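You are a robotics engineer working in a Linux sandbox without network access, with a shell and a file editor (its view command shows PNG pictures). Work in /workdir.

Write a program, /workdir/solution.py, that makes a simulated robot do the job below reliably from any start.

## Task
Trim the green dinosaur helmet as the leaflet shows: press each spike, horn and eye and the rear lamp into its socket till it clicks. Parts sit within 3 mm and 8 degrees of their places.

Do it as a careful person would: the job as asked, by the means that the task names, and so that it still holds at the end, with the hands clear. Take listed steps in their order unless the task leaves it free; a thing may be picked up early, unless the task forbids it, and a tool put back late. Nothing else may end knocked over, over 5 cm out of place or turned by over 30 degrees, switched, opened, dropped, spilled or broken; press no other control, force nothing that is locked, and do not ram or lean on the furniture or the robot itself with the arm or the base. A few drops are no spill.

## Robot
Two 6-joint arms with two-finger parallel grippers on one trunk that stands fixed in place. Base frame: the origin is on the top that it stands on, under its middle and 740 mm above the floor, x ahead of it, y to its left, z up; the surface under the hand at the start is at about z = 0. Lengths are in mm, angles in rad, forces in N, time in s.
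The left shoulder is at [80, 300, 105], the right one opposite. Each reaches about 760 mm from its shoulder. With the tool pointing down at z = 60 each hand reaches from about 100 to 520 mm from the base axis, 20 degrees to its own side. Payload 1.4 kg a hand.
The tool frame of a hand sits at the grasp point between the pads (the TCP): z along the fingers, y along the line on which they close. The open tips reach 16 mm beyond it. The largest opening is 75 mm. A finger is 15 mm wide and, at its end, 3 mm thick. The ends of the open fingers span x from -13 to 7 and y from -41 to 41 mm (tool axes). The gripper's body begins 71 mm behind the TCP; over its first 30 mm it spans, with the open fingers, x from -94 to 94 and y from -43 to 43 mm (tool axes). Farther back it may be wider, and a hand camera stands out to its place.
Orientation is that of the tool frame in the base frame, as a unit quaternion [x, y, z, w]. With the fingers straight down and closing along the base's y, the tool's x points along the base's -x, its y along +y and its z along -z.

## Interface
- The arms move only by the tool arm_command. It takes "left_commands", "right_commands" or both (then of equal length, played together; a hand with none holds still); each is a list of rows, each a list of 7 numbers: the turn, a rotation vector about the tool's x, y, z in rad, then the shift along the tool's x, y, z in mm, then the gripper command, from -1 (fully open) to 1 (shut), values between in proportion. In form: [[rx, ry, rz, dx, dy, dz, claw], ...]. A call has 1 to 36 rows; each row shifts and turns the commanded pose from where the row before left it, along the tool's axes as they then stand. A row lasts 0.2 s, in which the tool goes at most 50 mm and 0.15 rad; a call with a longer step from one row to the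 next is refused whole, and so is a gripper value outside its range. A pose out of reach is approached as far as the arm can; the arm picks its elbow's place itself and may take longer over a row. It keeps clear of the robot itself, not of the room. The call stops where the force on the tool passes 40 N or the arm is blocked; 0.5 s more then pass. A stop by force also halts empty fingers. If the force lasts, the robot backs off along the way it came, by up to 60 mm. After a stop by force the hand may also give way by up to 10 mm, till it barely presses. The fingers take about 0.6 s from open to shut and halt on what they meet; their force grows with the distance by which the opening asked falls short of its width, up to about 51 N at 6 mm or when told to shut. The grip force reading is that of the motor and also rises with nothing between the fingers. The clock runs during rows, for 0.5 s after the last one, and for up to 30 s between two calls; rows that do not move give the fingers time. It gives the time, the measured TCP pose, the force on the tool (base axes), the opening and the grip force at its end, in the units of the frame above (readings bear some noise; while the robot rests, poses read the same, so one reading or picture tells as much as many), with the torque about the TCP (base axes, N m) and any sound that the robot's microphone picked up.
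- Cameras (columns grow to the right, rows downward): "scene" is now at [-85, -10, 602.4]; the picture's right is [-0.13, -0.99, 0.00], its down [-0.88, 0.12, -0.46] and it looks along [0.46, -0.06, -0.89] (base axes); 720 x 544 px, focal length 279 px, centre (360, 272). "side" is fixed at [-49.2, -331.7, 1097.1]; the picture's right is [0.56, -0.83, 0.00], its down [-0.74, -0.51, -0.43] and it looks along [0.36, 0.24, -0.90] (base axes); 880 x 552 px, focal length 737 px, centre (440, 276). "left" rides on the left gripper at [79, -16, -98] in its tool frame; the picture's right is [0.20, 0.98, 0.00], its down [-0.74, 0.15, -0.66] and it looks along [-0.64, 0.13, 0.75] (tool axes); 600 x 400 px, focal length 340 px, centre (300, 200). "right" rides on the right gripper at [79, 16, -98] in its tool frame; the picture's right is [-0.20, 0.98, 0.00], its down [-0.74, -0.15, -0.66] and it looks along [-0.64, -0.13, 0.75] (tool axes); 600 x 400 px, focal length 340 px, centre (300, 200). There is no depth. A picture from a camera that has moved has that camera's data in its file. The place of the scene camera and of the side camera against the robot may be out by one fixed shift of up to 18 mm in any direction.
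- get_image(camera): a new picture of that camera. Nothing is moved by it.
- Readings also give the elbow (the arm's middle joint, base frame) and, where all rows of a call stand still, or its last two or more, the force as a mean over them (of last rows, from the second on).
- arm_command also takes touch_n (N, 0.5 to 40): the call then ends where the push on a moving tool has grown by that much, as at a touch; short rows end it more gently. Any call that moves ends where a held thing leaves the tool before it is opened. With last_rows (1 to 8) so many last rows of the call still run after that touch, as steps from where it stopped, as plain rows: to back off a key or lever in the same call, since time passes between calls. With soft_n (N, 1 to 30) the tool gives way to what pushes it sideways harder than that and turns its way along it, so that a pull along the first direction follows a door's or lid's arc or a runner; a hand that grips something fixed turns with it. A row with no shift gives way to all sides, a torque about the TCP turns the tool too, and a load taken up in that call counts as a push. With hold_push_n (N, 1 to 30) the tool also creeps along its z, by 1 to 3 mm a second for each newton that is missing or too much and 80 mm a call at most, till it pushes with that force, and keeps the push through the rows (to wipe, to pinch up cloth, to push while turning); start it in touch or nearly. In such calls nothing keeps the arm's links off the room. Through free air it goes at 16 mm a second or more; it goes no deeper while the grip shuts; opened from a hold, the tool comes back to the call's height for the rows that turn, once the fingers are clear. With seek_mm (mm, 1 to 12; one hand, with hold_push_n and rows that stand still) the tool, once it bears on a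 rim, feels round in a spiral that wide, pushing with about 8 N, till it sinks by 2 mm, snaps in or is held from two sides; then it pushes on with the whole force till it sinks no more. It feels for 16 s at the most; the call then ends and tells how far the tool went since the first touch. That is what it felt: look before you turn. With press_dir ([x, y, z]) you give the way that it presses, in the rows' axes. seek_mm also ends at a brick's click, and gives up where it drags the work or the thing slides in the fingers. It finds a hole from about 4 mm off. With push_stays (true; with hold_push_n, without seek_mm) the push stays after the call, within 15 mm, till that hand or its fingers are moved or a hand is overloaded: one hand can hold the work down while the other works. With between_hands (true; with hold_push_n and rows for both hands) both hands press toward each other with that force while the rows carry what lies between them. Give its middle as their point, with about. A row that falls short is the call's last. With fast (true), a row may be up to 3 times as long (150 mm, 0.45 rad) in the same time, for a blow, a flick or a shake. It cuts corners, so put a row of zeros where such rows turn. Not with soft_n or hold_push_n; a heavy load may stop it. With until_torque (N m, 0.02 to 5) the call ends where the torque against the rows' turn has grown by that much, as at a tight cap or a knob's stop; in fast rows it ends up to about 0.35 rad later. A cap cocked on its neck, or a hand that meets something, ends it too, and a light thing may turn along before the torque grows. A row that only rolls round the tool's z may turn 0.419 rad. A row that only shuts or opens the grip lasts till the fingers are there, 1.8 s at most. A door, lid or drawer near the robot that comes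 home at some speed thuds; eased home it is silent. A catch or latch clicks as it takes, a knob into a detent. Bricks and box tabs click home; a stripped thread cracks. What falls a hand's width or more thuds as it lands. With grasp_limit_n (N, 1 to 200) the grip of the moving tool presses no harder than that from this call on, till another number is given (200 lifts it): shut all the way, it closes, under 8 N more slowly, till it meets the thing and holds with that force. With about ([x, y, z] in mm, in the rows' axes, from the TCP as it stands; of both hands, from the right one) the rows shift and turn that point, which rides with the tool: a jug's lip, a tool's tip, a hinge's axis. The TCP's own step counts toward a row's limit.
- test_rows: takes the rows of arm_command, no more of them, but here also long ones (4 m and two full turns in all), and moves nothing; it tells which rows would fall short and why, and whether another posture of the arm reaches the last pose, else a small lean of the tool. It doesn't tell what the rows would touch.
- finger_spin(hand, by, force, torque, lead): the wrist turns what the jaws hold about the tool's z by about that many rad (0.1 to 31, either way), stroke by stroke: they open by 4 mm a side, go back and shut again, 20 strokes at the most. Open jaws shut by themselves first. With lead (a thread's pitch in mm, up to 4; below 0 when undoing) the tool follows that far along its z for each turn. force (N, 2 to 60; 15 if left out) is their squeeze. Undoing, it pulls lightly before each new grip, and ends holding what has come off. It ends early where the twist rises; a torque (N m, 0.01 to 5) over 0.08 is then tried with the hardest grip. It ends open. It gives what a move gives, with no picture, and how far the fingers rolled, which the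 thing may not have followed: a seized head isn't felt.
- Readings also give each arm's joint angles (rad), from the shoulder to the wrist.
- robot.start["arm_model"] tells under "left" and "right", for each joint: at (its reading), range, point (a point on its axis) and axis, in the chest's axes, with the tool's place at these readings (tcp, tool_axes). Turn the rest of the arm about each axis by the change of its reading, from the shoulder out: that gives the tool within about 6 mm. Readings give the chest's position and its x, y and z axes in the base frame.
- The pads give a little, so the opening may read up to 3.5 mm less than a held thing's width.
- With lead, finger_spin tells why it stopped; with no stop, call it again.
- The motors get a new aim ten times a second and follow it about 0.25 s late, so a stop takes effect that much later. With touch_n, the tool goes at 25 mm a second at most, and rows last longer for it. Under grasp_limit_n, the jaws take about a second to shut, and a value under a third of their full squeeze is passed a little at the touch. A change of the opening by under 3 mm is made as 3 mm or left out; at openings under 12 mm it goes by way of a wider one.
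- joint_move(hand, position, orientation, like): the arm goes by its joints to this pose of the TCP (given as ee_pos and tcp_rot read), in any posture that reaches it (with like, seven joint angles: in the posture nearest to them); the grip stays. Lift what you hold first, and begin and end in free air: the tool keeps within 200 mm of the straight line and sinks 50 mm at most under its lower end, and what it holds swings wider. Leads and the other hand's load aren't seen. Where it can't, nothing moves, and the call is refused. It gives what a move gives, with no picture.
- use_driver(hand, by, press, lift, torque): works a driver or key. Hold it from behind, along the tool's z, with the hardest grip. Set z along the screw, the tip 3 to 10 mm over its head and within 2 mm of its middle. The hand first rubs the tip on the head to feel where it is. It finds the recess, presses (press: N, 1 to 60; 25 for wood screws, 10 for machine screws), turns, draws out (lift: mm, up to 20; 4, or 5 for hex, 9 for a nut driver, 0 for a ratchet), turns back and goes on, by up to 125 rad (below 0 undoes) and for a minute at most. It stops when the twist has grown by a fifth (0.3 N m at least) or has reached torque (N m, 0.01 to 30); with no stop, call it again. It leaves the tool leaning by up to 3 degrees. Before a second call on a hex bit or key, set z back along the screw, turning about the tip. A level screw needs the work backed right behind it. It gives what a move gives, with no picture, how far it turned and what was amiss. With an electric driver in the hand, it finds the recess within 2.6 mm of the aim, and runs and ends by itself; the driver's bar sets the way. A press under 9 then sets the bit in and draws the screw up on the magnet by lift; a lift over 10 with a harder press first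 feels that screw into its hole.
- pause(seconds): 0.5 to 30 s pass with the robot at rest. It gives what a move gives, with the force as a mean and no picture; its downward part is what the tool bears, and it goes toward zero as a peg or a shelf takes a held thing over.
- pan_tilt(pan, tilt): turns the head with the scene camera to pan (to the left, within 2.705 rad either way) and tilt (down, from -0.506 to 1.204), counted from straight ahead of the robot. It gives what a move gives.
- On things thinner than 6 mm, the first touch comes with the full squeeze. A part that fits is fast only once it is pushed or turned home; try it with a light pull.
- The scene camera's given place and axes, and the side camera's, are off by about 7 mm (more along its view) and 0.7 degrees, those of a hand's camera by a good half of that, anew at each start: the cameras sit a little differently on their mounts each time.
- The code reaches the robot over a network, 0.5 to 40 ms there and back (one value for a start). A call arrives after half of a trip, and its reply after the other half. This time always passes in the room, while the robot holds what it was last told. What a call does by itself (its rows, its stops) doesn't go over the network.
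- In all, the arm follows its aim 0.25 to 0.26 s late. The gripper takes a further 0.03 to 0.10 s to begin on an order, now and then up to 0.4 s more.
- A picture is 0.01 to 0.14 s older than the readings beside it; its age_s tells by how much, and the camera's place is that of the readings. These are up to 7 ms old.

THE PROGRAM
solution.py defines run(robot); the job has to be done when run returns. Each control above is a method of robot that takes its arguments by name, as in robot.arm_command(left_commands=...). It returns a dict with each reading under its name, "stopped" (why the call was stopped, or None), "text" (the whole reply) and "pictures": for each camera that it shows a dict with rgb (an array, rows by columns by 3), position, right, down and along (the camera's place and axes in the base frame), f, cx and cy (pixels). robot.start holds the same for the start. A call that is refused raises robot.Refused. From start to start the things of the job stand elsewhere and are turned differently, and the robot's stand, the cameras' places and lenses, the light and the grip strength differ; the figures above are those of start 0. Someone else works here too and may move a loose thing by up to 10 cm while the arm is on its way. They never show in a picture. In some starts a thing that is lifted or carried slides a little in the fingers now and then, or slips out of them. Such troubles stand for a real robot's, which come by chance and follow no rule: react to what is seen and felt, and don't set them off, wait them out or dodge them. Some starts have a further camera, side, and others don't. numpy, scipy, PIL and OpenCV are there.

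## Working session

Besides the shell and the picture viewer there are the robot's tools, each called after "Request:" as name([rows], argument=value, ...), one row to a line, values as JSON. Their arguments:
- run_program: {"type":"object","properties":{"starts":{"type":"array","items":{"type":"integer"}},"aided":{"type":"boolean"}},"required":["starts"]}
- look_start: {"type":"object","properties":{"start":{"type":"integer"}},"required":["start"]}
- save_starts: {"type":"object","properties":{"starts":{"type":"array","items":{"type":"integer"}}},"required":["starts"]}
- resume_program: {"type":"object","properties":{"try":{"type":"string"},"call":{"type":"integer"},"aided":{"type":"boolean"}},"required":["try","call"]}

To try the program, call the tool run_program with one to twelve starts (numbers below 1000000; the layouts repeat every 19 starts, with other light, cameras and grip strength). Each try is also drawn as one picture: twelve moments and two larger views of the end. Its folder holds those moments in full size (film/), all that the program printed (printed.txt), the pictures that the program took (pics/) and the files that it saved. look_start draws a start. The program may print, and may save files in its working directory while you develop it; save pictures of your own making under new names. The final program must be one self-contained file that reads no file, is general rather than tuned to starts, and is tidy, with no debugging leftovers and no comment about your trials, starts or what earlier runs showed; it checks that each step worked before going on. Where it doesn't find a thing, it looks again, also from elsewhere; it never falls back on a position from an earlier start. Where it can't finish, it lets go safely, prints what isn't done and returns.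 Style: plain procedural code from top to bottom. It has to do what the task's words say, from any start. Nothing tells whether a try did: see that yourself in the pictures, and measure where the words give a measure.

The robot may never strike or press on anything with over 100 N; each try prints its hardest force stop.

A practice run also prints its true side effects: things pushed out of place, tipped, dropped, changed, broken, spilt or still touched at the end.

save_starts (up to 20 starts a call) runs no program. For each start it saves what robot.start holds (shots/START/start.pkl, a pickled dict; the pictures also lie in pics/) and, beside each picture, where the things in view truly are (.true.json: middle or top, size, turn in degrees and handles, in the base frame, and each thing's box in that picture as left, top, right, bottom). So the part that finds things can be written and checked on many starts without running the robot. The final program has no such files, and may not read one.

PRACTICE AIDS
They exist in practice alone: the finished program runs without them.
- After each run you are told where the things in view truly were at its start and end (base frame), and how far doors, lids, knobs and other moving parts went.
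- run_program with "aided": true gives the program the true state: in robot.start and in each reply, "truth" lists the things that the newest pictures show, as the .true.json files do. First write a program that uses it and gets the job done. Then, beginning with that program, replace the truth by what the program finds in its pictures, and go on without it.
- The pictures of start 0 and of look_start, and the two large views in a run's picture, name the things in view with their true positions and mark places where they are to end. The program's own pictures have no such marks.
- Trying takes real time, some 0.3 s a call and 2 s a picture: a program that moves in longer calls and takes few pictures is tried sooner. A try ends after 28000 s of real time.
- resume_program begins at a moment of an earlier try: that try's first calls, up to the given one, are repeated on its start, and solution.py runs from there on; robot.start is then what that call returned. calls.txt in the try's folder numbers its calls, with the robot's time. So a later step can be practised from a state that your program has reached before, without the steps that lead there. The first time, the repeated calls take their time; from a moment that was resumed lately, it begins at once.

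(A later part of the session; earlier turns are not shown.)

```bash
cd /workdir; cat src/s1_geometry.py src/s2_shapes.py src/s3_room.py
```

```text
"""Trim the dinosaur helmet: find every part, bring it into a grip that suits its socket and press it home.

Lengths are in mm and angles in rad. A pose is a 4 x 4 matrix; most helpers also take stacks of them.
"""
import itertools
from types import SimpleNamespace as Record

import cv2
import numpy as np
from scipy.linalg import block_diag
from scipy.sparse.csgraph import shortest_path
from scipy.spatial import ConvexHull
from scipy.spatial.transform import Rotation


class Setback(Exception):
    """A step did not work; the caller looks again and tries anew."""


# ---------------------------------------------------------------- poses

EX, EY, EZ = np.eye(3)
DOWN = np.diag([-1.0, 1.0, -1.0])


def norm(v):
    return np.linalg.norm(v, axis=-1)


def unit(v):
    v = np.asarray(v, float)
    return v / np.maximum(norm(v), 1e-12)[..., None]


def skew(v):
    return np.cross(np.eye(3), np.asarray(v, float)[..., None, :])


def rot(axis, angle=1.0):
    """Rotation matrix for the rotation vector axis * angle."""
    v = np.asarray(axis, float) * np.asarray(angle, float)[..., None]
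    half_turns, K = norm(v)[..., None, None] / np.pi, skew(v)
    return np.eye(3) + np.sinc(half_turns) * K + 0.5 * np.sinc(half_turns / 2) ** 2 * (K @ K)


def rotvec(R):
    return Rotation.from_matrix(R.reshape(-1, 3, 3)).as_rotvec().reshape(R.shape[:-1])


def pose(R=np.eye(3), p=(0, 0, 0)):
    p = np.asarray(p, float)
    T = np.zeros(np.broadcast_shapes(R.shape[:-2], p.shape[:-1]) + (4, 4))
    T[..., :3, :3], T[..., :3, 3], T[..., 3, 3] = R, p, 1.0
    return T


def inv(T):
    R = np.swapaxes(T[..., :3, :3], -1, -2)
    return pose(R, -(R @ T[..., :3, 3:])[..., 0])


def apply(T, points):
    return np.asarray(points, float) @ np.swapaxes(T[..., :3, :3], -1, -2) + (
        T[..., None, :3, 3] if np.ndim(points) > 1 else T[..., :3, 3])


def frame(origin, z, x=EX):
    """Pose with its z axis along z and its x axis as near to x as can be."""
    z = unit(z)
    y = unit(np.cross(z, x))
    return pose(np.stack(np.broadcast_arrays(np.cross(y, z), y, z), -1), origin)


def shifted(T, shift):
    return pose(T[..., :3, :3], T[..., :3, 3] + shift)


def nudged(T, step):
    """T turned about its own origin by step[:3] and shifted by step[3:], both in base axes."""
    return pose(rot(step[..., :3]) @ T[..., :3, :3], T[..., :3, 3] + step[..., 3:])


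def step_between(A, B):
    """The step that nudges A to B."""
    turn = rotvec(B[..., :3, :3] @ np.swapaxes(A[..., :3, :3], -1, -2))
    return np.concatenate([turn, B[..., :3, 3] - A[..., :3, 3]], -1)


def lever(offset):
    """Matrix that gives a rigid step as it is felt at a point that far away."""
    return np.block([[np.eye(3), np.zeros((3, 3))], [-skew(offset), np.eye(3)]])


def spread(turn, shift):
    """Covariance of a step from its standard deviations."""
    return np.diag(np.r_[np.broadcast_to(turn, 3), np.broadcast_to(shift, 3)] ** 2.0)


def grid(*axes):
    return np.array(list(itertools.product(*axes)), float)


def circle(count):
    angles = np.arange(count) * 2 * np.pi / count
    return np.c_[np.cos(angles), np.sin(angles)]


# ---------------------------------------------------------------- arm kinematics

SIDES = {'left': 1.0, 'right': -1.0}
JOINT_LOW = np.array([-2.583, -1.536, 0.035, -1.536, 0.035, -2.059])
JOINT_HIGH = np.array([3.019, 2.059, 3.054, 1.536, 3.107, 2.059])
UPPER_ARM, FOREARM, FOREARM_BEND = 264.0, np.hypot(245.0, 60.0), np.arctan2(60.0, 245.0)
SHOULDER_OFFSET, WRIST_LINK, WRIST_TO_TCP = 20.0, 74.0, np.array([44.0, 0.0, 166.3])


def mounted(side):
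    """An arm's chain as the robot takes it to be: its side and the pose of its foot."""
    return Record(side=side, base=pose(p=(60.0, 300.0 * side, 105.0)))


def forward(chain, q):
    """Tool pose, and the places of shoulder, elbow, wrist bend and wrist centre."""
    side, q = chain.side, np.moveaxis(np.asarray(q, float), -1, 0)
    swing = rot(EZ, -side * q[0])

    def link(length, angle):
        return length * (np.sin(angle)[..., None] * swing[..., 0] + np.cos(angle)[..., None] * EZ)

    pitch = q[1] + q[2] + q[3]
    shoulder = SHOULDER_OFFSET * swing[..., 0]
    elbow = shoulder + link(UPPER_ARM, q[1])
    bend = elbow + link(FOREARM, q[1] + q[2] - FOREARM_BEND)
    wrist = bend + link(WRIST_LINK, pitch)
    R = swing @ rot(EY, pitch - np.pi) @ rot(EX, side * (q[4] - np.pi / 2)) @ rot(EZ, side * q[5]) @ DOWN
    links = np.stack([shoulder, elbow, bend, wrist], -2)
    return chain.base @ pose(R, wrist + R @ WRIST_TO_TCP), apply(chain.base, links)


def inverse(chain, T):
    """Joint angles with the elbow up for a tool pose; not a number where the arm is too short."""
    side, T = chain.side, inv(chain.base) @ T
    R = T[..., :3, :3]
    x, y, z = np.moveaxis(T[..., :3, 3] - R @ WRIST_TO_TCP, -1, 0)
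    swing = np.arctan2(y, x)
    ahead = np.cos(swing) * R[..., 0, 2] + np.sin(swing) * R[..., 1, 2]
    lean = np.arcsin(np.clip(np.cos(swing) * R[..., 1, 2] - np.sin(swing) * R[..., 0, 2], -1, 1))
    pitch = (np.arctan2(ahead, R[..., 2, 2]) + 0.3) % (2 * np.pi) - 0.3
    out = np.hypot(x, y) - SHOULDER_OFFSET - WRIST_LINK * np.sin(pitch)
    up = z - WRIST_LINK * np.cos(pitch)
    cosine = (out ** 2 + up ** 2 - UPPER_ARM ** 2 - FOREARM ** 2) / (2 * UPPER_ARM * FOREARM)
    elbow = np.arccos(np.where(abs(cosine) < 0.98, cosine, np.nan))
    lift = np.arctan2(out, up) - np.arctan2(FOREARM * np.sin(elbow), UPPER_ARM + FOREARM * np.cos(elbow))
    across = np.stack([np.cos(swing) * np.cos(pitch), np.sin(swing) * np.cos(pitch), -np.sin(pitch)], -1)
    roll = np.arctan2((across * R[..., 1]).sum(-1), (across * R[..., 0]).sum(-1))
    elbow = elbow + FOREARM_BEND
    return np.stack([-side * swing, lift, elbow, pitch - lift - elbow, np.pi / 2 + side * lean, side * roll], -1)


def jacobian(chain, q):
    """Step of the tool per rad of each joint."""
    q = np.asarray(q)[..., None, :]
    steps = step_between(forward(chain, q)[0], forward(chain, q + 1e-5 * np.eye(6))[0])
    return np.swapaxes(steps, -1, -2) / 1e-5


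# ---------------------------------------------------------------- shapes
# A shape is a list of convex pieces. A flat piece (a mark) is only seen; a solid one also stands in the way.

AROUND = unit(np.delete(grid(*[(-1, 0, 1)] * 3), 13, 0))


def solid(points, paint=None):
    hull = ConvexHull(points)
    a, b, c = hull.points[hull.simplices].transpose(1, 0, 2)
    normals = hull.equations[np.argsort(-norm(np.cross(b - a, c - a))), :3]
    normals = np.r_[normals, AROUND]
    normals = normals[np.unique(np.round(normals * 3.4), axis=0, return_index=True)[1]]
    face, corner = np.nonzero(hull.neighbors > np.arange(len(a))[:, None])
    ends = hull.simplices[face[:, None], (corner[:, None] + (1, 2)) % 3]
    points = hull.points[hull.vertices]
    return Record(points=points, paint=paint, facing=None, normals=normals, reach=(points @ normals.T).max(0),
                  edges=hull.points[ends], faces=hull.equations[np.c_[face, hull.neighbors[face, corner]]])


def mark(T, outline, paint):
    points = apply(T, np.c_[outline, np.zeros(len(outline))])
    return Record(points=points, paint=paint, facing=T[:3, 2], edges=np.stack([points, np.roll(points, 1, 0)], 1))


def rounded(half_x, half_y, radius):
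    """Outline of a rectangle with round corners."""
    rim = circle(16) @ rot(EZ, np.pi / 16)[:2, :2]
    return np.sign(rim) * (half_x - radius, half_y - radius) + rim * radius * 1.02


def stack(*layers):
    """Corners of a body from its outlines at several heights."""
    return np.vstack([np.c_[outline, np.full(len(outline), z)] for outline, z in layers])


def turned(*profile):
    return stack(*[(circle(24) * radius, z) for radius, z in profile])


def box(low, high):
    return grid(*zip(low, high))


def solids(shape):
    return [piece for piece in shape if piece.facing is None]


def corners(shape):
    return np.vstack([piece.points for piece in solids(shape)])


def body(shape, T, cov=None, **more):
    return Record(shape=shape, T=T, cov=cov, **more)


# A part's origin is the middle of its foot, its peg points along -z and x is to lie along the crest.
PEG, SEAT = 11.0, 1.0


def tab(paint):
    return solid(stack((rounded(5.0, 1.8, 0.01), 0), (rounded(5.0, 1.8, 0.01), 1 - PEG),
                       (rounded(4.4, 1.2, 0.01), -PEG)), paint)


def peg(paint):
    return solid(turned((2.85, 0), (2.85, 1 - PEG), (2.2, -PEG)), paint)


def slab(half_x, half_y, bottom, top, bevel, paint):
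    wide, narrow = rounded(half_x, half_y, 3.1), rounded(half_x - bevel, half_y - bevel, 2.1)
    return solid(stack((narrow, bottom), (wide, bottom + bevel), (wide, top - bevel), (narrow, top)), paint)


def pinch(turn, width, across, along, firm=True):
    """Two opposite faces: their turn about the peg, their distance and the points at which pads may bear."""
    return Record(R=rot(EZ, turn), width=width, face=grid(across, along), firm=firm)


def part_kind(name, tint, height, shape, rests, lying, pinches, is_round=False):
    """Rests are the attitudes in which a part may be found, lying those in which it may be put down."""
    points = corners(shape)
    return Record(name=name, tint=tint, height=height, shape=shape, rests=rests, lying=lying, pinches=pinches,
                  round=is_round, probes=np.unique(points[(points @ AROUND.T).argmax(0)], axis=0), grips=None)


def spike_kind(name, paint, shoulder, height):
    def profile(inset):
        sides = grid((inset - 13.5, 13.5 - inset), (inset, shoulder))
        return np.r_[sides, circle(12)[:7] * (4.0 - inset) + (0, height - 4.0)]

    blade = stack((profile(0.7), -6.0), (profile(0), -5.3), (profile(0), 5.3), (profile(0.7), 6.0))[:, [0, 2, 1]]
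    slant = np.arctan2(13.5, height - 4 - shoulder) - np.arcsin(4 / np.hypot(13.5, height - 4 - shoulder))
    faces = pinch(0.0, 12.0, np.arange(-12, 13, 2), np.arange(1, height, 2))
    faces.face = faces.face[abs(faces.face[:, 0]) < 12.6 - (faces.face[:, 1] - shoulder) * np.tan(slant)]
    edges = pinch(np.pi / 2, 27.0, np.arange(-5, 6, 2), np.arange(1.5, shoulder, 2), firm=False)
    rests = [rot(EX, np.pi / 2), rot(EY, np.pi / 2 + slant), rot(EY, np.pi / 2)]
    return part_kind(name, paint, height, [solid(blade, paint), tab(paint)], rests, rests[:1], [faces, edges])


def horn_kind():
    cone = turned((9.4, 0), (9.45, 15.4), (8.56, 20), (6.64, 28), (3.94, 35.5), (2.7, 38))
    rests = [rot(EY, np.radians(tilt)) for tilt in (0, 68, 90, 102)]
    return part_kind('horn', 'pale', 38.0, [solid(cone, 'cream'), peg('cream')], rests, rests[2:3],
                     [pinch(0.0, 18.9, (-1, 1), np.arange(2, 16, 2))], is_round=True)


def eye_kind():
    ball = turned((13.25, 0), (13.4, 9), (13.04, 13), (11.22, 16.5), (8.0, 19.6))
    shape = [solid(ball, 'white'), peg('white'), mark(pose(p=(0, 0, 19.2)), circle(24) * 7.05, 'black')]
    rests = [rot(EY, np.radians(tilt)) for tilt in (0, 47, 91, 99, 180)]
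    return part_kind('eye', 'pale', 19.6, shape, rests, rests[2:3],
                     [pinch(0.0, 26.7, (-1, 1), np.arange(2, 13, 2))], is_round=True)


def lamp_kind():
    shape = [slab(10.8, 20.6, 0, 8.7, 1.3, 'black'), slab(9.4, 19.1, 8.7, 17.2, 1.9, 'red'), tab('black')]
    rests = [np.eye(3), rot(EX, np.radians(28)), rot(EY, np.pi / 2), rot(EX, np.pi / 2), rot(EX, np.pi)]
    return part_kind('lamp', 'red', 17.2, shape, rests, rests[2:4],
                     [pinch(0.0, 41.2, np.arange(-7, 8, 2), np.arange(2, 9, 2)),
                      pinch(np.pi / 2, 21.6, np.arange(-7, 8, 2), np.arange(2, 9, 2))])


TALL, MEDIUM = spike_kind('tall spike', 'purple', 16.5, 40.2), spike_kind('medium spike', 'orange', 12.7, 32.5)
SMALL, HORN, EYE, LAMP = spike_kind('small spike', 'yellow', 9.6, 25.5), horn_kind(), eye_kind(), lamp_kind()
KINDS = [TALL, MEDIUM, SMALL, HORN, EYE, LAMP]

# The helmet's origin is on the table under its middle; its teeth are at -x. The steps are in the leaflet's order.
SHELL_AXES, SHELL_MIDDLE = np.array([116.8, 94.8, 112.9]), np.array([0.0, 0.0, 26.9])
CREST = [pose(rot(EY, tilt), (x, 0, z)) for x, z, tilt in [
    (-81.32, 109.86, -0.75), (-55.67, 127.61, -0.48), (-26.03, 138.2, -0.21), (5.54, 140.88, 0.04),
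    (36.73, 135.44, 0.30), (65.26, 122.27, 0.57), (91.75, 99.3, 0.87)]]
STEPS = ([(TALL, CREST[2]), (TALL, CREST[3]), (MEDIUM, CREST[1]), (MEDIUM, CREST[4]),
          (SMALL, CREST[0]), (SMALL, CREST[5])]
         + [(HORN, frame((-35.35, 46.75 * side, 120.87), (-0.35, 0.69 * side, 1))) for side in (1, -1)]
         + [(EYE, frame((-84.21, 41.53 * side, 90.33), (-1.26, 0.91 * side, 1))) for side in (1, -1)]
         + [(LAMP, CREST[6])])
VENTS = [((22.43, 54.72, 115.29), (0.180, 0.652, 0.737), (-0.966, 0.258, 0.007), 22.99),
         ((70.98, 35.75, 105.20), (0.590, 0.430, 0.683), (0.600, -0.799, -0.015), 12.17),
         ((-20.39, 79.11, 83.73), (-0.152, 0.882, 0.445), (-0.985, -0.171, 0.0), 24.82),
         ((48.98, 73.96, 76.66), (0.371, 0.839, 0.398), (-0.915, 0.403, 0.0), 24.96)]


def helmet_shape():
    rings = [(np.cos(a) * circle(72) * SHELL_AXES[:2], np.sin(a) * SHELL_AXES[2])
             for a in np.radians(np.arange(5, 90, 5))]
    rim = circle(36) * (SHELL_AXES[:2] + 1.5)
    shape = [solid(stack(*rings) + SHELL_MIDDLE, 'green'), solid(stack((rim, 14), (rim, 40)))]
    shape += [mark(T, circle(16) * 4.13 if kind.round else rounded(6.37, 3.07, 0.5), 'socket') for kind, T in STEPS]
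    for (middle, normal, along, length), side in itertools.product(VENTS, (1, -1)):
        T = frame(*np.array([middle, normal, along]) * (1, side, 1))
        shape.append(mark(T, rounded(length, 4.75, 3.6), 'vent'))
    return shape


HELMET = helmet_shape()
JIG = [solid(box((-137.8, -118.1, 0), (137.8, 118.1, 14.5)))]
JIG += [solid(turned((10, 0), (10, 36)) + (x, y, 0)) for x, y in grid((-89, 89), (-77, 77))]
TRAY_TOP, TRAY_HALF = 18.0, (69.8, 104.7)
TRAY_HOLES = grid((-37.5, 37.5), (-70, 0, 70), (TRAY_TOP,))
TRAY = [solid(box((-69.8, -104.7, 0), (69.8, 104.7, TRAY_TOP)), 'blue')]
LEAFLET_FACE, LEAFLET_HALF = pose(rot(EY, -1.095), (-28.5, 0, 133)), (149.5, 210.0)
LEAFLET = [solid(apply(LEAFLET_FACE, box((-149.5, -210, -3), (149.5, 210, 0))), 'paper'),
           solid([(x, y, z) for x, z in ((-85, 0), (45, 255), (97, 0)) for y in (-205, 205)])]
ROBOT_STAND = [solid(turned((55, 0), (55, 90))), solid(np.r_[turned((30, 0)), turned((30, 560)) - (90, 0, 0)]),
               solid(turned((80, 520), (80, 680)) - (90, 0, 0))]
ROBOT_STAND += [solid(points + (60, 300 * side, 0)) for side in (1, -1)
                for points in (box((-40, -102, 0), (40, 102, 6)), turned((48, 0), (58, 135)))]


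# ---------------------------------------------------------------- clearance
# The arm is a set of balls (x, y, z, radius) whose radii include a safety margin.

# A finger's sections from the tip back: depth, back edge, inner face and outer face.
FINGER = np.array([(16.7, -6.9, 0.1, 2.85), (3.2, -19.0, 0.1, 5.33), (-10.7, -31.4, 0.9, 7.7),
                   (-45.0, -60.5, 3.0, 22.0), (-56.0, -84.0, 3.0, 25.0), (-66.0, -94.0, 3.0, 25.0)])
FINGER_FRONT = 4.1
GRIPPER_BALLS = np.r_[np.c_[grid((-82, -57, -32, -7), (-30, 0, 30), (-83,)), np.full(12, 18)],
                      [(-44, 0, z, 37) for z in (-115, -145, -175)],
                      [(x, 0, z, r) for x, z, r in ((5, -130, 16), (30, -122, 17), (55, -114, 20), (84, -105, 22))]]
FAR = 40.0


def finger_section(z):
    """Back edge and thickness of a finger at that depth."""
    depth, back, _, thickness = FINGER[::-1].T
    return np.interp(z, depth, back), np.interp(z, depth, thickness)


def finger_balls():
    balls = []
    for z in (15, 10, 4, -3, -12, -24, -38, -56):
        back, thickness = finger_section(z)
        radius = thickness / 2
        balls += [(x, radius, z, radius + 0.8 + (15 - z) * 0.05)
                  for x in np.linspace(FINGER_FRONT + 1 - radius, back + radius, 3 if z > 5 else 4)]
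    return np.array(balls)


FINGER_BALLS = finger_balls()


def hand_shape(opening):
    """The fingers and the palm as the hand's own camera sees them."""
    sections = [grid((back, FINGER_FRONT), (opening / 2 + inner, opening / 2 + outer), (z,))
                for z, back, inner, outer in FINGER]
    pieces = [solid(np.vstack(sections[first:last]) * (1, side, 1), paint)
              for first, last, paint in ((0, 3, 'black'), (2, 4, 'black'), (3, 6, None)) for side in (1, -1)]
    return pieces + [solid(box((-94, -70, -90), (9, 70, -60)))]


def hand_balls(side, opening):
    finger = FINGER_BALLS + (0, opening / 2, 0, 0)
    gripper = GRIPPER_BALLS.copy()
    gripper[:, 1] -= side * 0.2 * np.maximum(gripper[:, 0], 0)
    return np.r_[finger, finger * (1, -1, 1, 1), gripper]


def arm_balls(arm, q, tool_balls):
    """Middles and radii of the balls of an arm, from the tool's to those of the upper arm."""
    T, links = forward(arm, q)
    blend = [(0, 0, 0, 1), (0, 0, 0.5, 0.5)] + [(0, t, 1 - t, 0) for t in np.linspace(0, 1, 6)]
    blend += [(t, 1 - t, 0, 0) for t in (0.2, 0.42)]
    radii = [46, 46, 46, 42, 42, 46, 52, 56, 50, 46]
    return np.concatenate([apply(T, tool_balls[:, :3]), blend @ links], -2), np.r_[tool_balls[:, 3], radii]


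def clearance(middles, radii, obstacles, far=FAR, table=True):
    """Least gap between each set of balls and the table or the obstacles, up to far."""
    flat = middles.reshape(-1, 3).astype(np.float32)
    radius = np.broadcast_to(radii, middles.shape[:-1]).ravel().astype(np.float32)
    gaps = np.minimum(flat[:, 2] - radius if table else np.full(len(flat), far), far)
    x, y, z, reach = *np.ascontiguousarray(flat.T), radius + far
    for thing in obstacles:
        for piece in solids(thing.shape):
            placed = apply(thing.T, piece.points)
            low, high = placed.min(0), placed.max(0)
            near = np.flatnonzero(z - reach < high[2])
            for axis, values in enumerate((x, y)):
                near = near[abs(values[near] - (low + high)[axis] / 2) < (high - low)[axis] / 2 + reach[near]]
            if len(near):
                normals = (piece.normals @ thing.T[:3, :3].T).astype(np.float32)
                levels = (piece.reach + normals @ thing.T[:3, 3]).astype(np.float32)
                gaps[near] = np.minimum(gaps[near], (normals @ flat[near].T - levels[:, None]).max(0) - radius[near])
    return gaps.reshape(middles.shape[:-1]).min(-1)


def arm_clearance(arm, q, tool_balls, obstacles, far=FAR):
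    """As clearance, for an arm at these true joint angles; its hand must also keep off its own links."""
    middles, radii = arm_balls(arm, q, tool_balls)
    tips = [1, len(FINGER_BALLS) + 1, 2 * len(FINGER_BALLS) + len(GRIPPER_BALLS) - 1]
    own = norm(middles[..., tips, None, :] - middles[..., None, -7:, :]) - radii[tips, None] - radii[-7:]
    return np.minimum(clearance(middles, radii, obstacles, far), own.min((-1, -2)) - 10)


def arm_body(arm, q, margin):
    """An arm as an obstacle."""
    middles, radii = arm_balls(arm, q, hand_balls(arm.side, 75.0))
    middles, radii = np.r_[middles, [arm.base[:3, 3]]], np.r_[radii, 50.0] + margin
    skin = middles[:, None] + radii[:, None, None] * AROUND
    groups = [skin[:-18], skin[-18:-15], skin[-15:-11], skin[-11:-8], skin[-9:-3], skin[-4:]]
    return body([solid(group.reshape(-1, 3)) for group in groups], np.eye(4))


def surroundings(cell, without=None):
    return [thing for thing in cell.fixtures + cell.parts if thing is not without and thing.T is not None]


def other_arm(cell, arm):
    return cell.arms[arm is cell.arms[0]]
```

```bash
cd /workdir; cat src/s4_motion.py src/s5_plan.py
```

```text
# ---------------------------------------------------------------- the arms as they truly stand
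# arm.q is the reading and arm.aim what the motors were told. arm.errors holds the joints' offsets, the step of the
# camera on its mount, the joints' sag and the step of the arm's foot. A close picture may shift arm.base further,
# which then holds until the arm travels on.

PARK = np.array([-0.6, -0.35, 1.55, 1.0, np.pi / 2, 0.0])
JOINT_LEVERS = np.array([420.0, 440.0, 360.0, 260.0, 190.0, 130.0])
FRICTION_LAG = np.radians([0.25, 0.6, 0.55, 0.55, 0.45, 0.35])
ERRORS_USUAL = np.r_[np.zeros(12), 0, 0.0006, 0.002, 0.011, 0.008, 0, np.zeros(6)]
ERRORS_SPREAD = np.r_[0.012, [0.025] * 2, [0.035] * 3, [0.0035] * 3, 4, 3, 5, 1e-6, 0.0004, 0.001, [0.004] * 3,
                      [0.005] * 3, 7, 5, 4]
ROOM = 16.0


def new_arm(name, reply):
    arm = Record(name=name, side=SIDES[name], base=mounted(SIDES[name]).base, aim=None, claw=-1.0, way_up=EZ,
                 errors=ERRORS_USUAL, errors_cov=np.diag(ERRORS_SPREAD ** 2), sights=[], held=None)
    take_reading(arm, reply)
    return arm


def take_reading(arm, reply):
    """The tool's pose reads more steadily than the joints do, so it is used to sharpen them."""
    q, chain = np.delete(np.array(reply[arm.name + '_joint angles'], float), 2), mounted(arm.side)
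    read = pose(Rotation.from_quat(reply[arm.name + '_tcp_rot']).as_matrix(), reply[arm.name + '_ee_pos'])
    scale = np.repeat((1.0, 0.01), 3)
    slopes = np.r_[scale[:, None] * jacobian(chain, q), np.eye(6)]
    arm.q = q + np.linalg.pinv(slopes)[:, :6] @ (scale * step_between(forward(chain, q)[0], read))
    arm.opening = reply[arm.name + '_grip_width']


def gravity_torques(side, q):
    """Rough torque of the arm's own weight about each joint, in N m."""
    T, links = forward(mounted(side), q)
    shoulder, elbow, bend, wrist = np.moveaxis(links, -2, 0)
    masses = [(1.3, (shoulder + elbow) / 2), (1.3, (elbow + bend) / 2), (0.7, (bend + wrist) / 2),
              (0.7, apply(T, (-40, 0, -100)))]
    swing = rot(EZ, -side * q[..., 0])
    lean_axis = side * (swing @ rot(EY, q[..., 1:4].sum(-1) - np.pi))[..., 0]
    joints = [(shoulder, swing[..., 1], 0), (elbow, swing[..., 1], 1), (bend, swing[..., 1], 2),
              (wrist, lean_axis, 3), (wrist, -side * T[..., :3, 2], 3)]
    torques = [sum(0.00981 * mass * (np.cross(middle - point, -EZ) * axis).sum(-1) for mass, middle in masses[first:])
               for point, axis, first in joints]
    return np.stack([0 * torques[0]] + torques, -1)


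def joint_errors(side, q, errors):
    return errors[..., :6] + errors[..., 12:18] * gravity_torques(side, q)


def calibrated_base(side, errors):
    return nudged(mounted(side).base, errors[..., 18:])


def true_joints(arm):
    return arm.q + joint_errors(arm.side, arm.q, arm.errors)


def tool_pose(arm):
    return forward(arm, true_joints(arm))[0]


def readings_for(arm, q):
    return q - joint_errors(arm.side, q - arm.errors[:6], arm.errors)


def joint_margin(arm, q):
    q = readings_for(arm, q)
    return np.nan_to_num(np.minimum(q - JOINT_LOW, JOINT_HIGH - q).min(-1), nan=-1.0)


def joints_for(arm, T):
    """True joint angles for a tool pose, kept within the joints' ranges."""
    q = inverse(arm, T)
    errors = q - readings_for(arm, q)
    return np.clip(q, JOINT_LOW + errors + 0.012, JOINT_HIGH + errors - 0.012)


def tool_balls(arm):
    """The balls of the hand as it is now, with what it holds."""
    balls = hand_balls(arm.side, arm.opening)
    if arm.held is None:
        return balls
    points = apply(arm.in_hand, arm.held.kind.probes)
    return np.r_[balls, np.c_[points, np.full(len(points), 1.0)]]


# ---------------------------------------------------------------- moving

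def note(cell, reply):
    for arm in cell.arms:
        take_reading(arm, reply)
    cell.clicked = cell.clicked or 'snap' in reply['text'] or 'click' in reply['text']
    return reply


def call(cell, control, **arguments):
    try:
        return note(cell, getattr(cell.robot, control)(**arguments))
    except cell.robot.Refused as refusal:
        raise Setback(f'{control} was refused: {refusal}') from None


def take_up(cell, arm):
    """Make the motors' aim known by aiming at where the arm is."""
    q = np.clip(arm.q, JOINT_LOW + 0.01, JOINT_HIGH - 0.01)
    T = forward(mounted(arm.side), q)[0]
    call(cell, 'joint_move', hand=arm.name, position=T[:3, 3].tolist(), like=np.insert(q, 2, 0).tolist(),
         orientation=Rotation.from_matrix(T[:3, :3]).as_quat().tolist())
    arm.aim = q


def send(cell, arm, aims, **options):
    """Lead the motors through these joint aims, one a row; a step that is too long for a row is split."""
    if arm.aim is None:
        take_up(cell, arm)
    aims = np.r_[[arm.aim], np.clip(aims, JOINT_LOW + 0.002, JOINT_HIGH - 0.002)]
    while True:
        poses = forward(mounted(arm.side), aims)[0]
        steps = inv(poses[:-1]) @ poses[1:]
        rows = np.c_[rotvec(steps[:, :3, :3]), steps[:, :3, 3], np.full(len(steps), arm.claw)]
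        long = np.flatnonzero((norm(rows[:, :3]) > 0.147) | (norm(rows[:, 3:6]) > 49))
        if not len(long):
            break
        aims = np.insert(aims, long + 1, (aims[long] + aims[long + 1]) / 2, axis=0)
    for first in range(0, len(rows), 36):
        reply = call(cell, 'arm_command', **{arm.name + '_commands': rows[first:first + 36].tolist()}, **options)
        arm.aim = None if reply['stopped'] else aims[:first + 37][-1]
        if reply['stopped']:
            raise Setback(f"the {arm.name} arm was stopped: {reply['stopped']}")


def in_rows(arm, path, pace):
    """Thin a dense joint path out to one point a row, with at most the given steps and gentle ends."""
    poses = forward(arm, path)[0]
    moves = step_between(poses[:-1], poses[1:])
    lengths = np.maximum(norm(moves[:, 3:]), 350 * norm(moves[:, :3])) + 1e-9
    along = np.r_[0, np.cumsum(lengths)]
    pace = np.broadcast_to(pace, along.shape).copy()
    pace[[0, -1]] = np.minimum(pace[[0, -1]], 6.0)
    pace = np.sqrt((pace ** 2 + 30 * abs(along[:, None] - along)).min(1))
    rows = np.r_[0, np.cumsum(lengths * 2 / (pace[:-1] + pace[1:]))]
    marks = np.linspace(0, rows[-1], int(rows[-1]) + 2)[1:]
    return np.stack([np.interp(marks, rows, joint) for joint in path.T], 1)


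def follow(cell, arm, path, pace):
    """Move through true joint angles, leading each joint by as much as its friction holds it back."""
    if arm.aim is None:
        take_up(cell, arm)
    pace = np.broadcast_to(pace, len(path))
    aims, reached, aim = [], arm.q, arm.aim
    for goal in in_rows(arm, np.r_[[arm.q], readings_for(arm, path)], np.r_[pace[0], pace]):
        moving = abs(goal - reached) * JOINT_LEVERS > 0.15
        aim = np.where(moving, goal + np.sign(goal - reached) * FRICTION_LAG, aim)
        reached = np.where(moving, goal, reached)
        aims.append(aim)
    send(cell, arm, aims)


def joint_line(a, b):
    return np.linspace(a, b, int(norm((b - a) * JOINT_LEVERS) / 10) + 2)[1:]


def way_out(arm, T, up, balls, obstacles):
    """Joint path from a pose straight along up till there is room all round."""
    path = joints_for(arm, shifted(T, np.arange(0, 100, 4.0)[:, None] * up))
    path = path[np.cumsum(np.isnan(path).any(1)) == 0]
    if not len(path):
        raise Setback('a pose is out of reach')
    gaps = arm_clearance(arm, path, balls, obstacles)
    usable = np.cumsum(gaps < min(gaps[0], 0.0) - 3.0) == 0
    return path[:np.argmax(np.minimum(gaps, ROOM + 4) * usable - 1e3 * ~usable) + 1]


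def way_between(cell, arm, start, goal, balls, obstacles):
    """Short joint path between two free postures, by way of raised and random ones."""
    need = min(ROOM, *arm_clearance(arm, np.array([start, goal]), balls, obstacles)) - 1.5
    ends = forward(arm, np.array([start, goal]))[0]
    raised = joints_for(arm, shifted(ends[:, None], np.array([40, 90, 160, 250])[:, None] * EZ)).reshape(-1, 6)
    folded = [np.r_[end[0], lift, PARK[2:4], end[4:]]
              for end in (start, (start + goal) / 2, goal) for lift in (-0.35, 0.1)]
    nodes = np.r_[[start, goal], raised, folded]
    for extra in (0, 40, 120):
        between = start + cell.random.uniform(0, 1, (extra, 1)) * (goal - start)
        nodes = np.r_[nodes, between + cell.random.normal((0, -0.3, 0, -0.1, 0, 0), 0.35, (extra, 6))]
        nodes = nodes[(joint_margin(arm, nodes) > 0.01) | (np.arange(len(nodes)) < 2)]
        nodes = nodes[arm_clearance(arm, nodes, balls, obstacles) > need]
        lengths = norm((nodes[:, None] - nodes) * JOINT_LEVERS) + 30
        checked = set()
        for _ in range(150):
            previous = shortest_path(lengths, indices=0, return_predecessors=True)[1]
            if previous[1] < 0:
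                break
            stops = [1]
            while stops[0] != 0:
                stops.insert(0, previous[stops[0]])
            for a, b in set(zip(stops, stops[1:])) - checked:
                checked.add((a, b))
                if arm_clearance(arm, joint_line(nodes[a], nodes[b]), balls, obstacles, ROOM).min() < need:
                    lengths[a, b] = lengths[b, a] = np.inf
            if all(np.isfinite(lengths[a, b]) for a, b in zip(stops, stops[1:])):
                return np.vstack([joint_line(nodes[a], nodes[b]) for a, b in zip(stops, stops[1:])])
    raise Setback(f'no free way for the {arm.name} arm')


def obstacles_for(cell, arm):
    other = other_arm(cell, arm)
    return surroundings(cell, arm.held) + [arm_body(other, true_joints(other), 20.0)]


def travel(cell, arm, goal, up=EZ):
    """Move to a tool pose round all obstacles, leaving along arm.way_up and arriving against up."""
    obstacles, balls = obstacles_for(cell, arm), tool_balls(arm)
    leaving = way_out(arm, tool_pose(arm), arm.way_up, balls, obstacles)
    gaps = arm_clearance(arm, leaving, balls, obstacles)
    arm.base = calibrated_base(arm.side, arm.errors)
    arriving = way_out(arm, goal, up, balls, obstacles)[::-1]
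    path = np.r_[way_between(cell, arm, leaving[-1], arriving[0], balls, obstacles), arriving]
    gaps = np.r_[gaps, arm_clearance(arm, path, balls, obstacles)]
    arm.way_up = up
    follow(cell, arm, np.r_[leaving, path], np.clip(1.3 * gaps, 9.0, 42.0))


def park(cell, arm):
    if norm((true_joints(arm) - PARK) * JOINT_LEVERS) > 60:
        travel(cell, arm, forward(arm, PARK)[0])


def claw_for(opening):
    return float(np.clip(1 - opening / 37.5, -1, 1))


def set_opening(cell, arm, opening):
    arm.claw = claw_for(opening)
    if arm.aim is None:
        take_up(cell, arm)
    send(cell, arm, [arm.aim])


# ---------------------------------------------------------------- grips and regrips
# A grip is a tool pose in the part's frame. A station is a place where a part rests: a socket, a hole of a tray
# or a spot on the table. A part that can't go straight to its socket is gripped anew at stations on the way.

JOINT_STIFFNESS = np.array([80.0, 80.0, 80.0, 40.0, 10.0, 10.0]) * 1000
FINGER_GAP, HOVER, PUSH = 3.5, 24.0, 22.0
PITCHES = np.radians(np.r_[np.arange(-60, 91, 5), np.arange(100, 300, 10)])


def pad_cost(faces, local):
    """How poorly a pad covers a face whose points lie like that in the tool's frame."""
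    x, _, z = local.T
    inside = (z > 0) & (z < 16) & (x < FINGER_FRONT) & (x > np.maximum(finger_section(z)[0], -13))
    share = inside.sum() / min(len(x), 44)
    if share < (0.45 if faces.firm else 0.33):
        return np.inf
    return 2.5 * max(1 - share, 0) + abs(faces.face[inside, 0].mean()) / 5


def grips_of(kind):
    """Grips all round each closing axis; a positive pitch swings the camera toward the peg."""
    grips, asides = [], np.arange(-10, 9, 1.5)
    for faces, pitch, depth in itertools.product(kind.pinches, PITCHES, np.arange(2, 24, 2.5)):
        R, points = rot(EY, -pitch) @ DOWN, np.insert(faces.face, 1, 0, axis=1)
        shifts = grid(asides, (0,), (depth,))
        tools = pose(faces.R) @ pose(R, points.mean(0) - shifts @ R.T)
        costs = np.array([pad_cost(faces, (points - points.mean(0)) @ R + shift) for shift in shifts])
        costs += abs(asides + 2) / 50
        above_foot = (apply(tools, FINGER_BALLS[:, :3])[..., 2] - FINGER_BALLS[:, 3]).min(1) > 0.4
        for k in {costs.argmin(), np.argmin(costs + 9 * ~above_foot)}:
            if costs[k] < np.inf:
                grips.append((tools[k], faces.width, costs[k], pitch, faces.firm))
    return Record(**dict(zip(('T', 'width', 'cost', 'pitch', 'firm'), map(np.array, zip(*grips)))))


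def resting(kind, R, place):
    """Pose of a part that rests in that attitude on a level surface, its middle over the place."""
    middle = R @ (0, 0, (kind.height - PEG) / 2)
    return pose(R, place - np.array([middle[0], middle[1], (corners(kind.shape) @ R[2]).min()]))


def push_angles(arm, q, point, force):
    """How far the joints have to be asked beyond q to press at that point with that force."""
    moment = np.cross(point - forward(arm, q)[0][..., :3, 3], force)
    wrench = np.concatenate([moment, np.broadcast_to(force, moment.shape)], -1)
    return (wrench[..., None, :] @ jacobian(arm, q))[..., 0, :] / JOINT_STIFFNESS


def grip_balls(arm, width, gap=FINGER_GAP):
    """The hand with its fingers both open and shut on that width."""
    return np.r_[hand_balls(arm.side, width + 2 * gap), hand_balls(arm.side, width)[:2 * len(FINGER_BALLS)]]


def station(kind, T, holder=None, up=EZ, toll=0.0, socket=None):
    turns = 24 if kind.round else 2
    return Record(poses=T @ pose(rot(EZ, np.arange(turns) * 2 * np.pi / turns)), holder=holder, up=up, toll=toll,
                  socket=socket)


def station_costs(arm, grips, chosen, stations, obstacles):
    """Cost of each chosen grip at each station and in each of its equivalent poses; infinite where it can't be."""
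    poses, up = np.array([s.poses for s in stations]), np.array([s.up for s in stations])
    costs = np.full((len(stations), len(grips.T), poses.shape[1]), np.inf, np.float32)
    lowest = grips.T[chosen] @ np.array([(84, 0, -105, 1), (-82, 0, -60, 1), (1.5, 0, 15, 1), (0, 0, -1, 0)]).T
    index = np.argwhere((np.einsum('spi,gik->sgpk', poses[..., 2, :], lowest) > (21, 15, 1, -0.2)).all(-1))
    index[:, 1] = np.flatnonzero(chosen)[index[:, 1]]
    tools = poses[index[:, 0], index[:, 2]] @ grips.T[index[:, 1]]
    q = np.stack([inverse(arm, tools), inverse(arm, shifted(tools, HOVER * up[index[:, 0]]))], 1)
    margin = joint_margin(arm, q).min(1) + grips.leeway[index[:, 1]] / 100
    for width in np.unique(grips.width):
        keep = np.flatnonzero((margin > 0.03) & (grips.width[index[:, 1]] == width))
        balls, gap = grip_balls(arm, width), np.full(len(keep), 6.0)
        for level in (0, 1):
            gap = np.minimum(gap, clearance(*arm_balls(arm, q[keep, level], balls), obstacles, far=6.0))
            free = gap + grips.leeway[index[keep, 1]] > 0
            keep, gap = keep[free], gap[free]
        slack, joints = margin[keep], q[keep, 0]
        if stations[0].socket is not None and len(keep):
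            pressed = joints + push_angles(arm, joints, poses[0, 0, :3, 3], -PUSH * up[0])
            slack = np.minimum(slack, joint_margin(arm, pressed) + 0.03)
        cost = 0.8 * (1 - gap / 6) ** 2 + 1.5 * np.maximum(1 - slack / 0.2, 0) ** 2
        cost += 0.3 * (joints[:, 4] - np.pi / 2) ** 2 + np.maximum(1.0 - joints[:, 2], 0)
        costs[tuple(index[keep].T)] = np.where(slack > 0.02, cost, np.inf)
    return costs


def hole_stations(cell, part):
    """The free large holes of the trays, with the part turned in several ways."""
    others = [other.T[:3, 3] for other in cell.parts if other is not part and other.T is not None] + [(0, 0, 0)]
    yaws = [0.0] if part.kind.round else np.arange(12) * np.pi / 12
    return [station(part.kind, tray.T @ pose(rot(EZ, yaw), hole), tray, toll=2.0)
            for tray in cell.trays for hole in tray.holes for yaw in yaws
            if norm(others - apply(tray.T, hole)).min() > 35]


def table_stations(cell, part):
    """Open spots on the table, with the part lying in several directions."""
    spots, obstacles = grid(np.arange(140, 520, 20), np.arange(-640, 420, 20), (0,)), surroundings(cell, part)
    room = np.min([clearance(spots[:, None] + z * EZ, 0.0, obstacles, far=90, table=False) for z in (8, 150)], 0)
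    favourites = np.array([(190, 0), (190, -140), (200, 130), (330, 300), (500, 100), (230, -560), (480, -100)])
    chosen = np.unique(np.argmax(room - 0.25 * norm(spots[:, :2] - favourites[:, None]), 1))
    return [station(part.kind, resting(part.kind, rot(EZ, yaw) @ R, spot), toll=4.0 if part.kind.round else 2.5)
            for spot in spots[chosen[room[chosen] > 50]] for R in part.kind.lying for yaw in np.arange(12) * np.pi / 6]


def grips_for(cell, part, obstacles):
    """A part's grips and, for each arm, what they cost to take now; after setbacks the choice is varied."""
    if part.kind.grips is None:
        part.kind.grips = grips_of(part.kind)
    grips = Record(**{name: values.copy() for name, values in vars(part.kind.grips).items()})
    grips.cost += cell.random.uniform(0, 0.5 * min(cell.setbacks, 4), len(grips.T))
    grips.leeway, start = np.zeros(len(grips.T)), station(part.kind, part.T)
    first = np.full((2, len(grips.T), len(start.poses)), np.inf)
    for a, arm in enumerate(cell.arms):
        if arm.held is part:
            grips.T[arm.grip], grips.leeway[arm.grip], first[a, arm.grip] = inv(arm.in_hand), 2.0, 0.0
        elif other_arm(cell, arm).held is not part:
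            first[a] = station_costs(arm, grips, grips.cost < np.inf, [start], obstacles)[0]
    return grips, start, first


def plan_transfer(cell, part, socket, ignored=()):
    """The first leg of the cheapest way to bring a part into the socket or, with none, to any free station."""
    obstacles = [thing for thing in surroundings(cell, part) if not any(thing is other for other in ignored)]
    grips, start, first = grips_for(cell, part, obstacles)
    if first.min() == np.inf:
        return None
    tiers = [(lambda: hole_stations(cell, part), abs(grips.pitch) < 1.1, 7.0),
             (lambda: table_stations(cell, part), grips.cost < np.inf, np.inf)]
    if socket is not None:
        goal = station(part.kind, seat_of(cell, socket), cell.helmet, seat_of(cell, socket)[:3, 2], socket=socket)
        tiers.insert(0, (lambda: [goal], grips.firm, 3.0))
    stations, costs = [], np.zeros((2, 0) + first.shape[1:], np.float32)
    for more, chosen, good_enough in tiers:
        new = more()
        if not new:
            continue
        stations += new
        costs = np.concatenate([costs, [station_costs(arm, grips, chosen, new, obstacles) for arm in cell.arms]], 1)
        best, tolls = costs.min(-1), np.array([s.toll for s in stations])
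        final = np.array([s.socket is socket for s in stations])
        best[:, final] += 0 if socket is None else 0.6 * (grips.pitch - 0.45) ** 2 + grips.cost
        remaining = np.where(final, tolls, np.inf)
        for _ in range(3):
            onward = (best + remaining[:, None]).min(1) + grips.cost
            remaining = tolls + np.where(final, 0, (best + onward[:, None]).min((0, 2)))
        total = best + remaining[:, None] + (first.min(-1) + grips.cost)[:, None]
        if total.min() < good_enough:
            a, s, g = np.unravel_index(total.argmin(), total.shape)
            return Record(part=part, arm=cell.arms[a], grip=g, cost=total.min(), station=stations[s],
                          start=start.poses[first[a, g].argmin()], goal=stations[s].poses[costs[a, s, g].argmin()])
    return None


def seat_of(cell, socket):
    return cell.helmet.T @ socket.T @ pose(p=SEAT * EZ)
```

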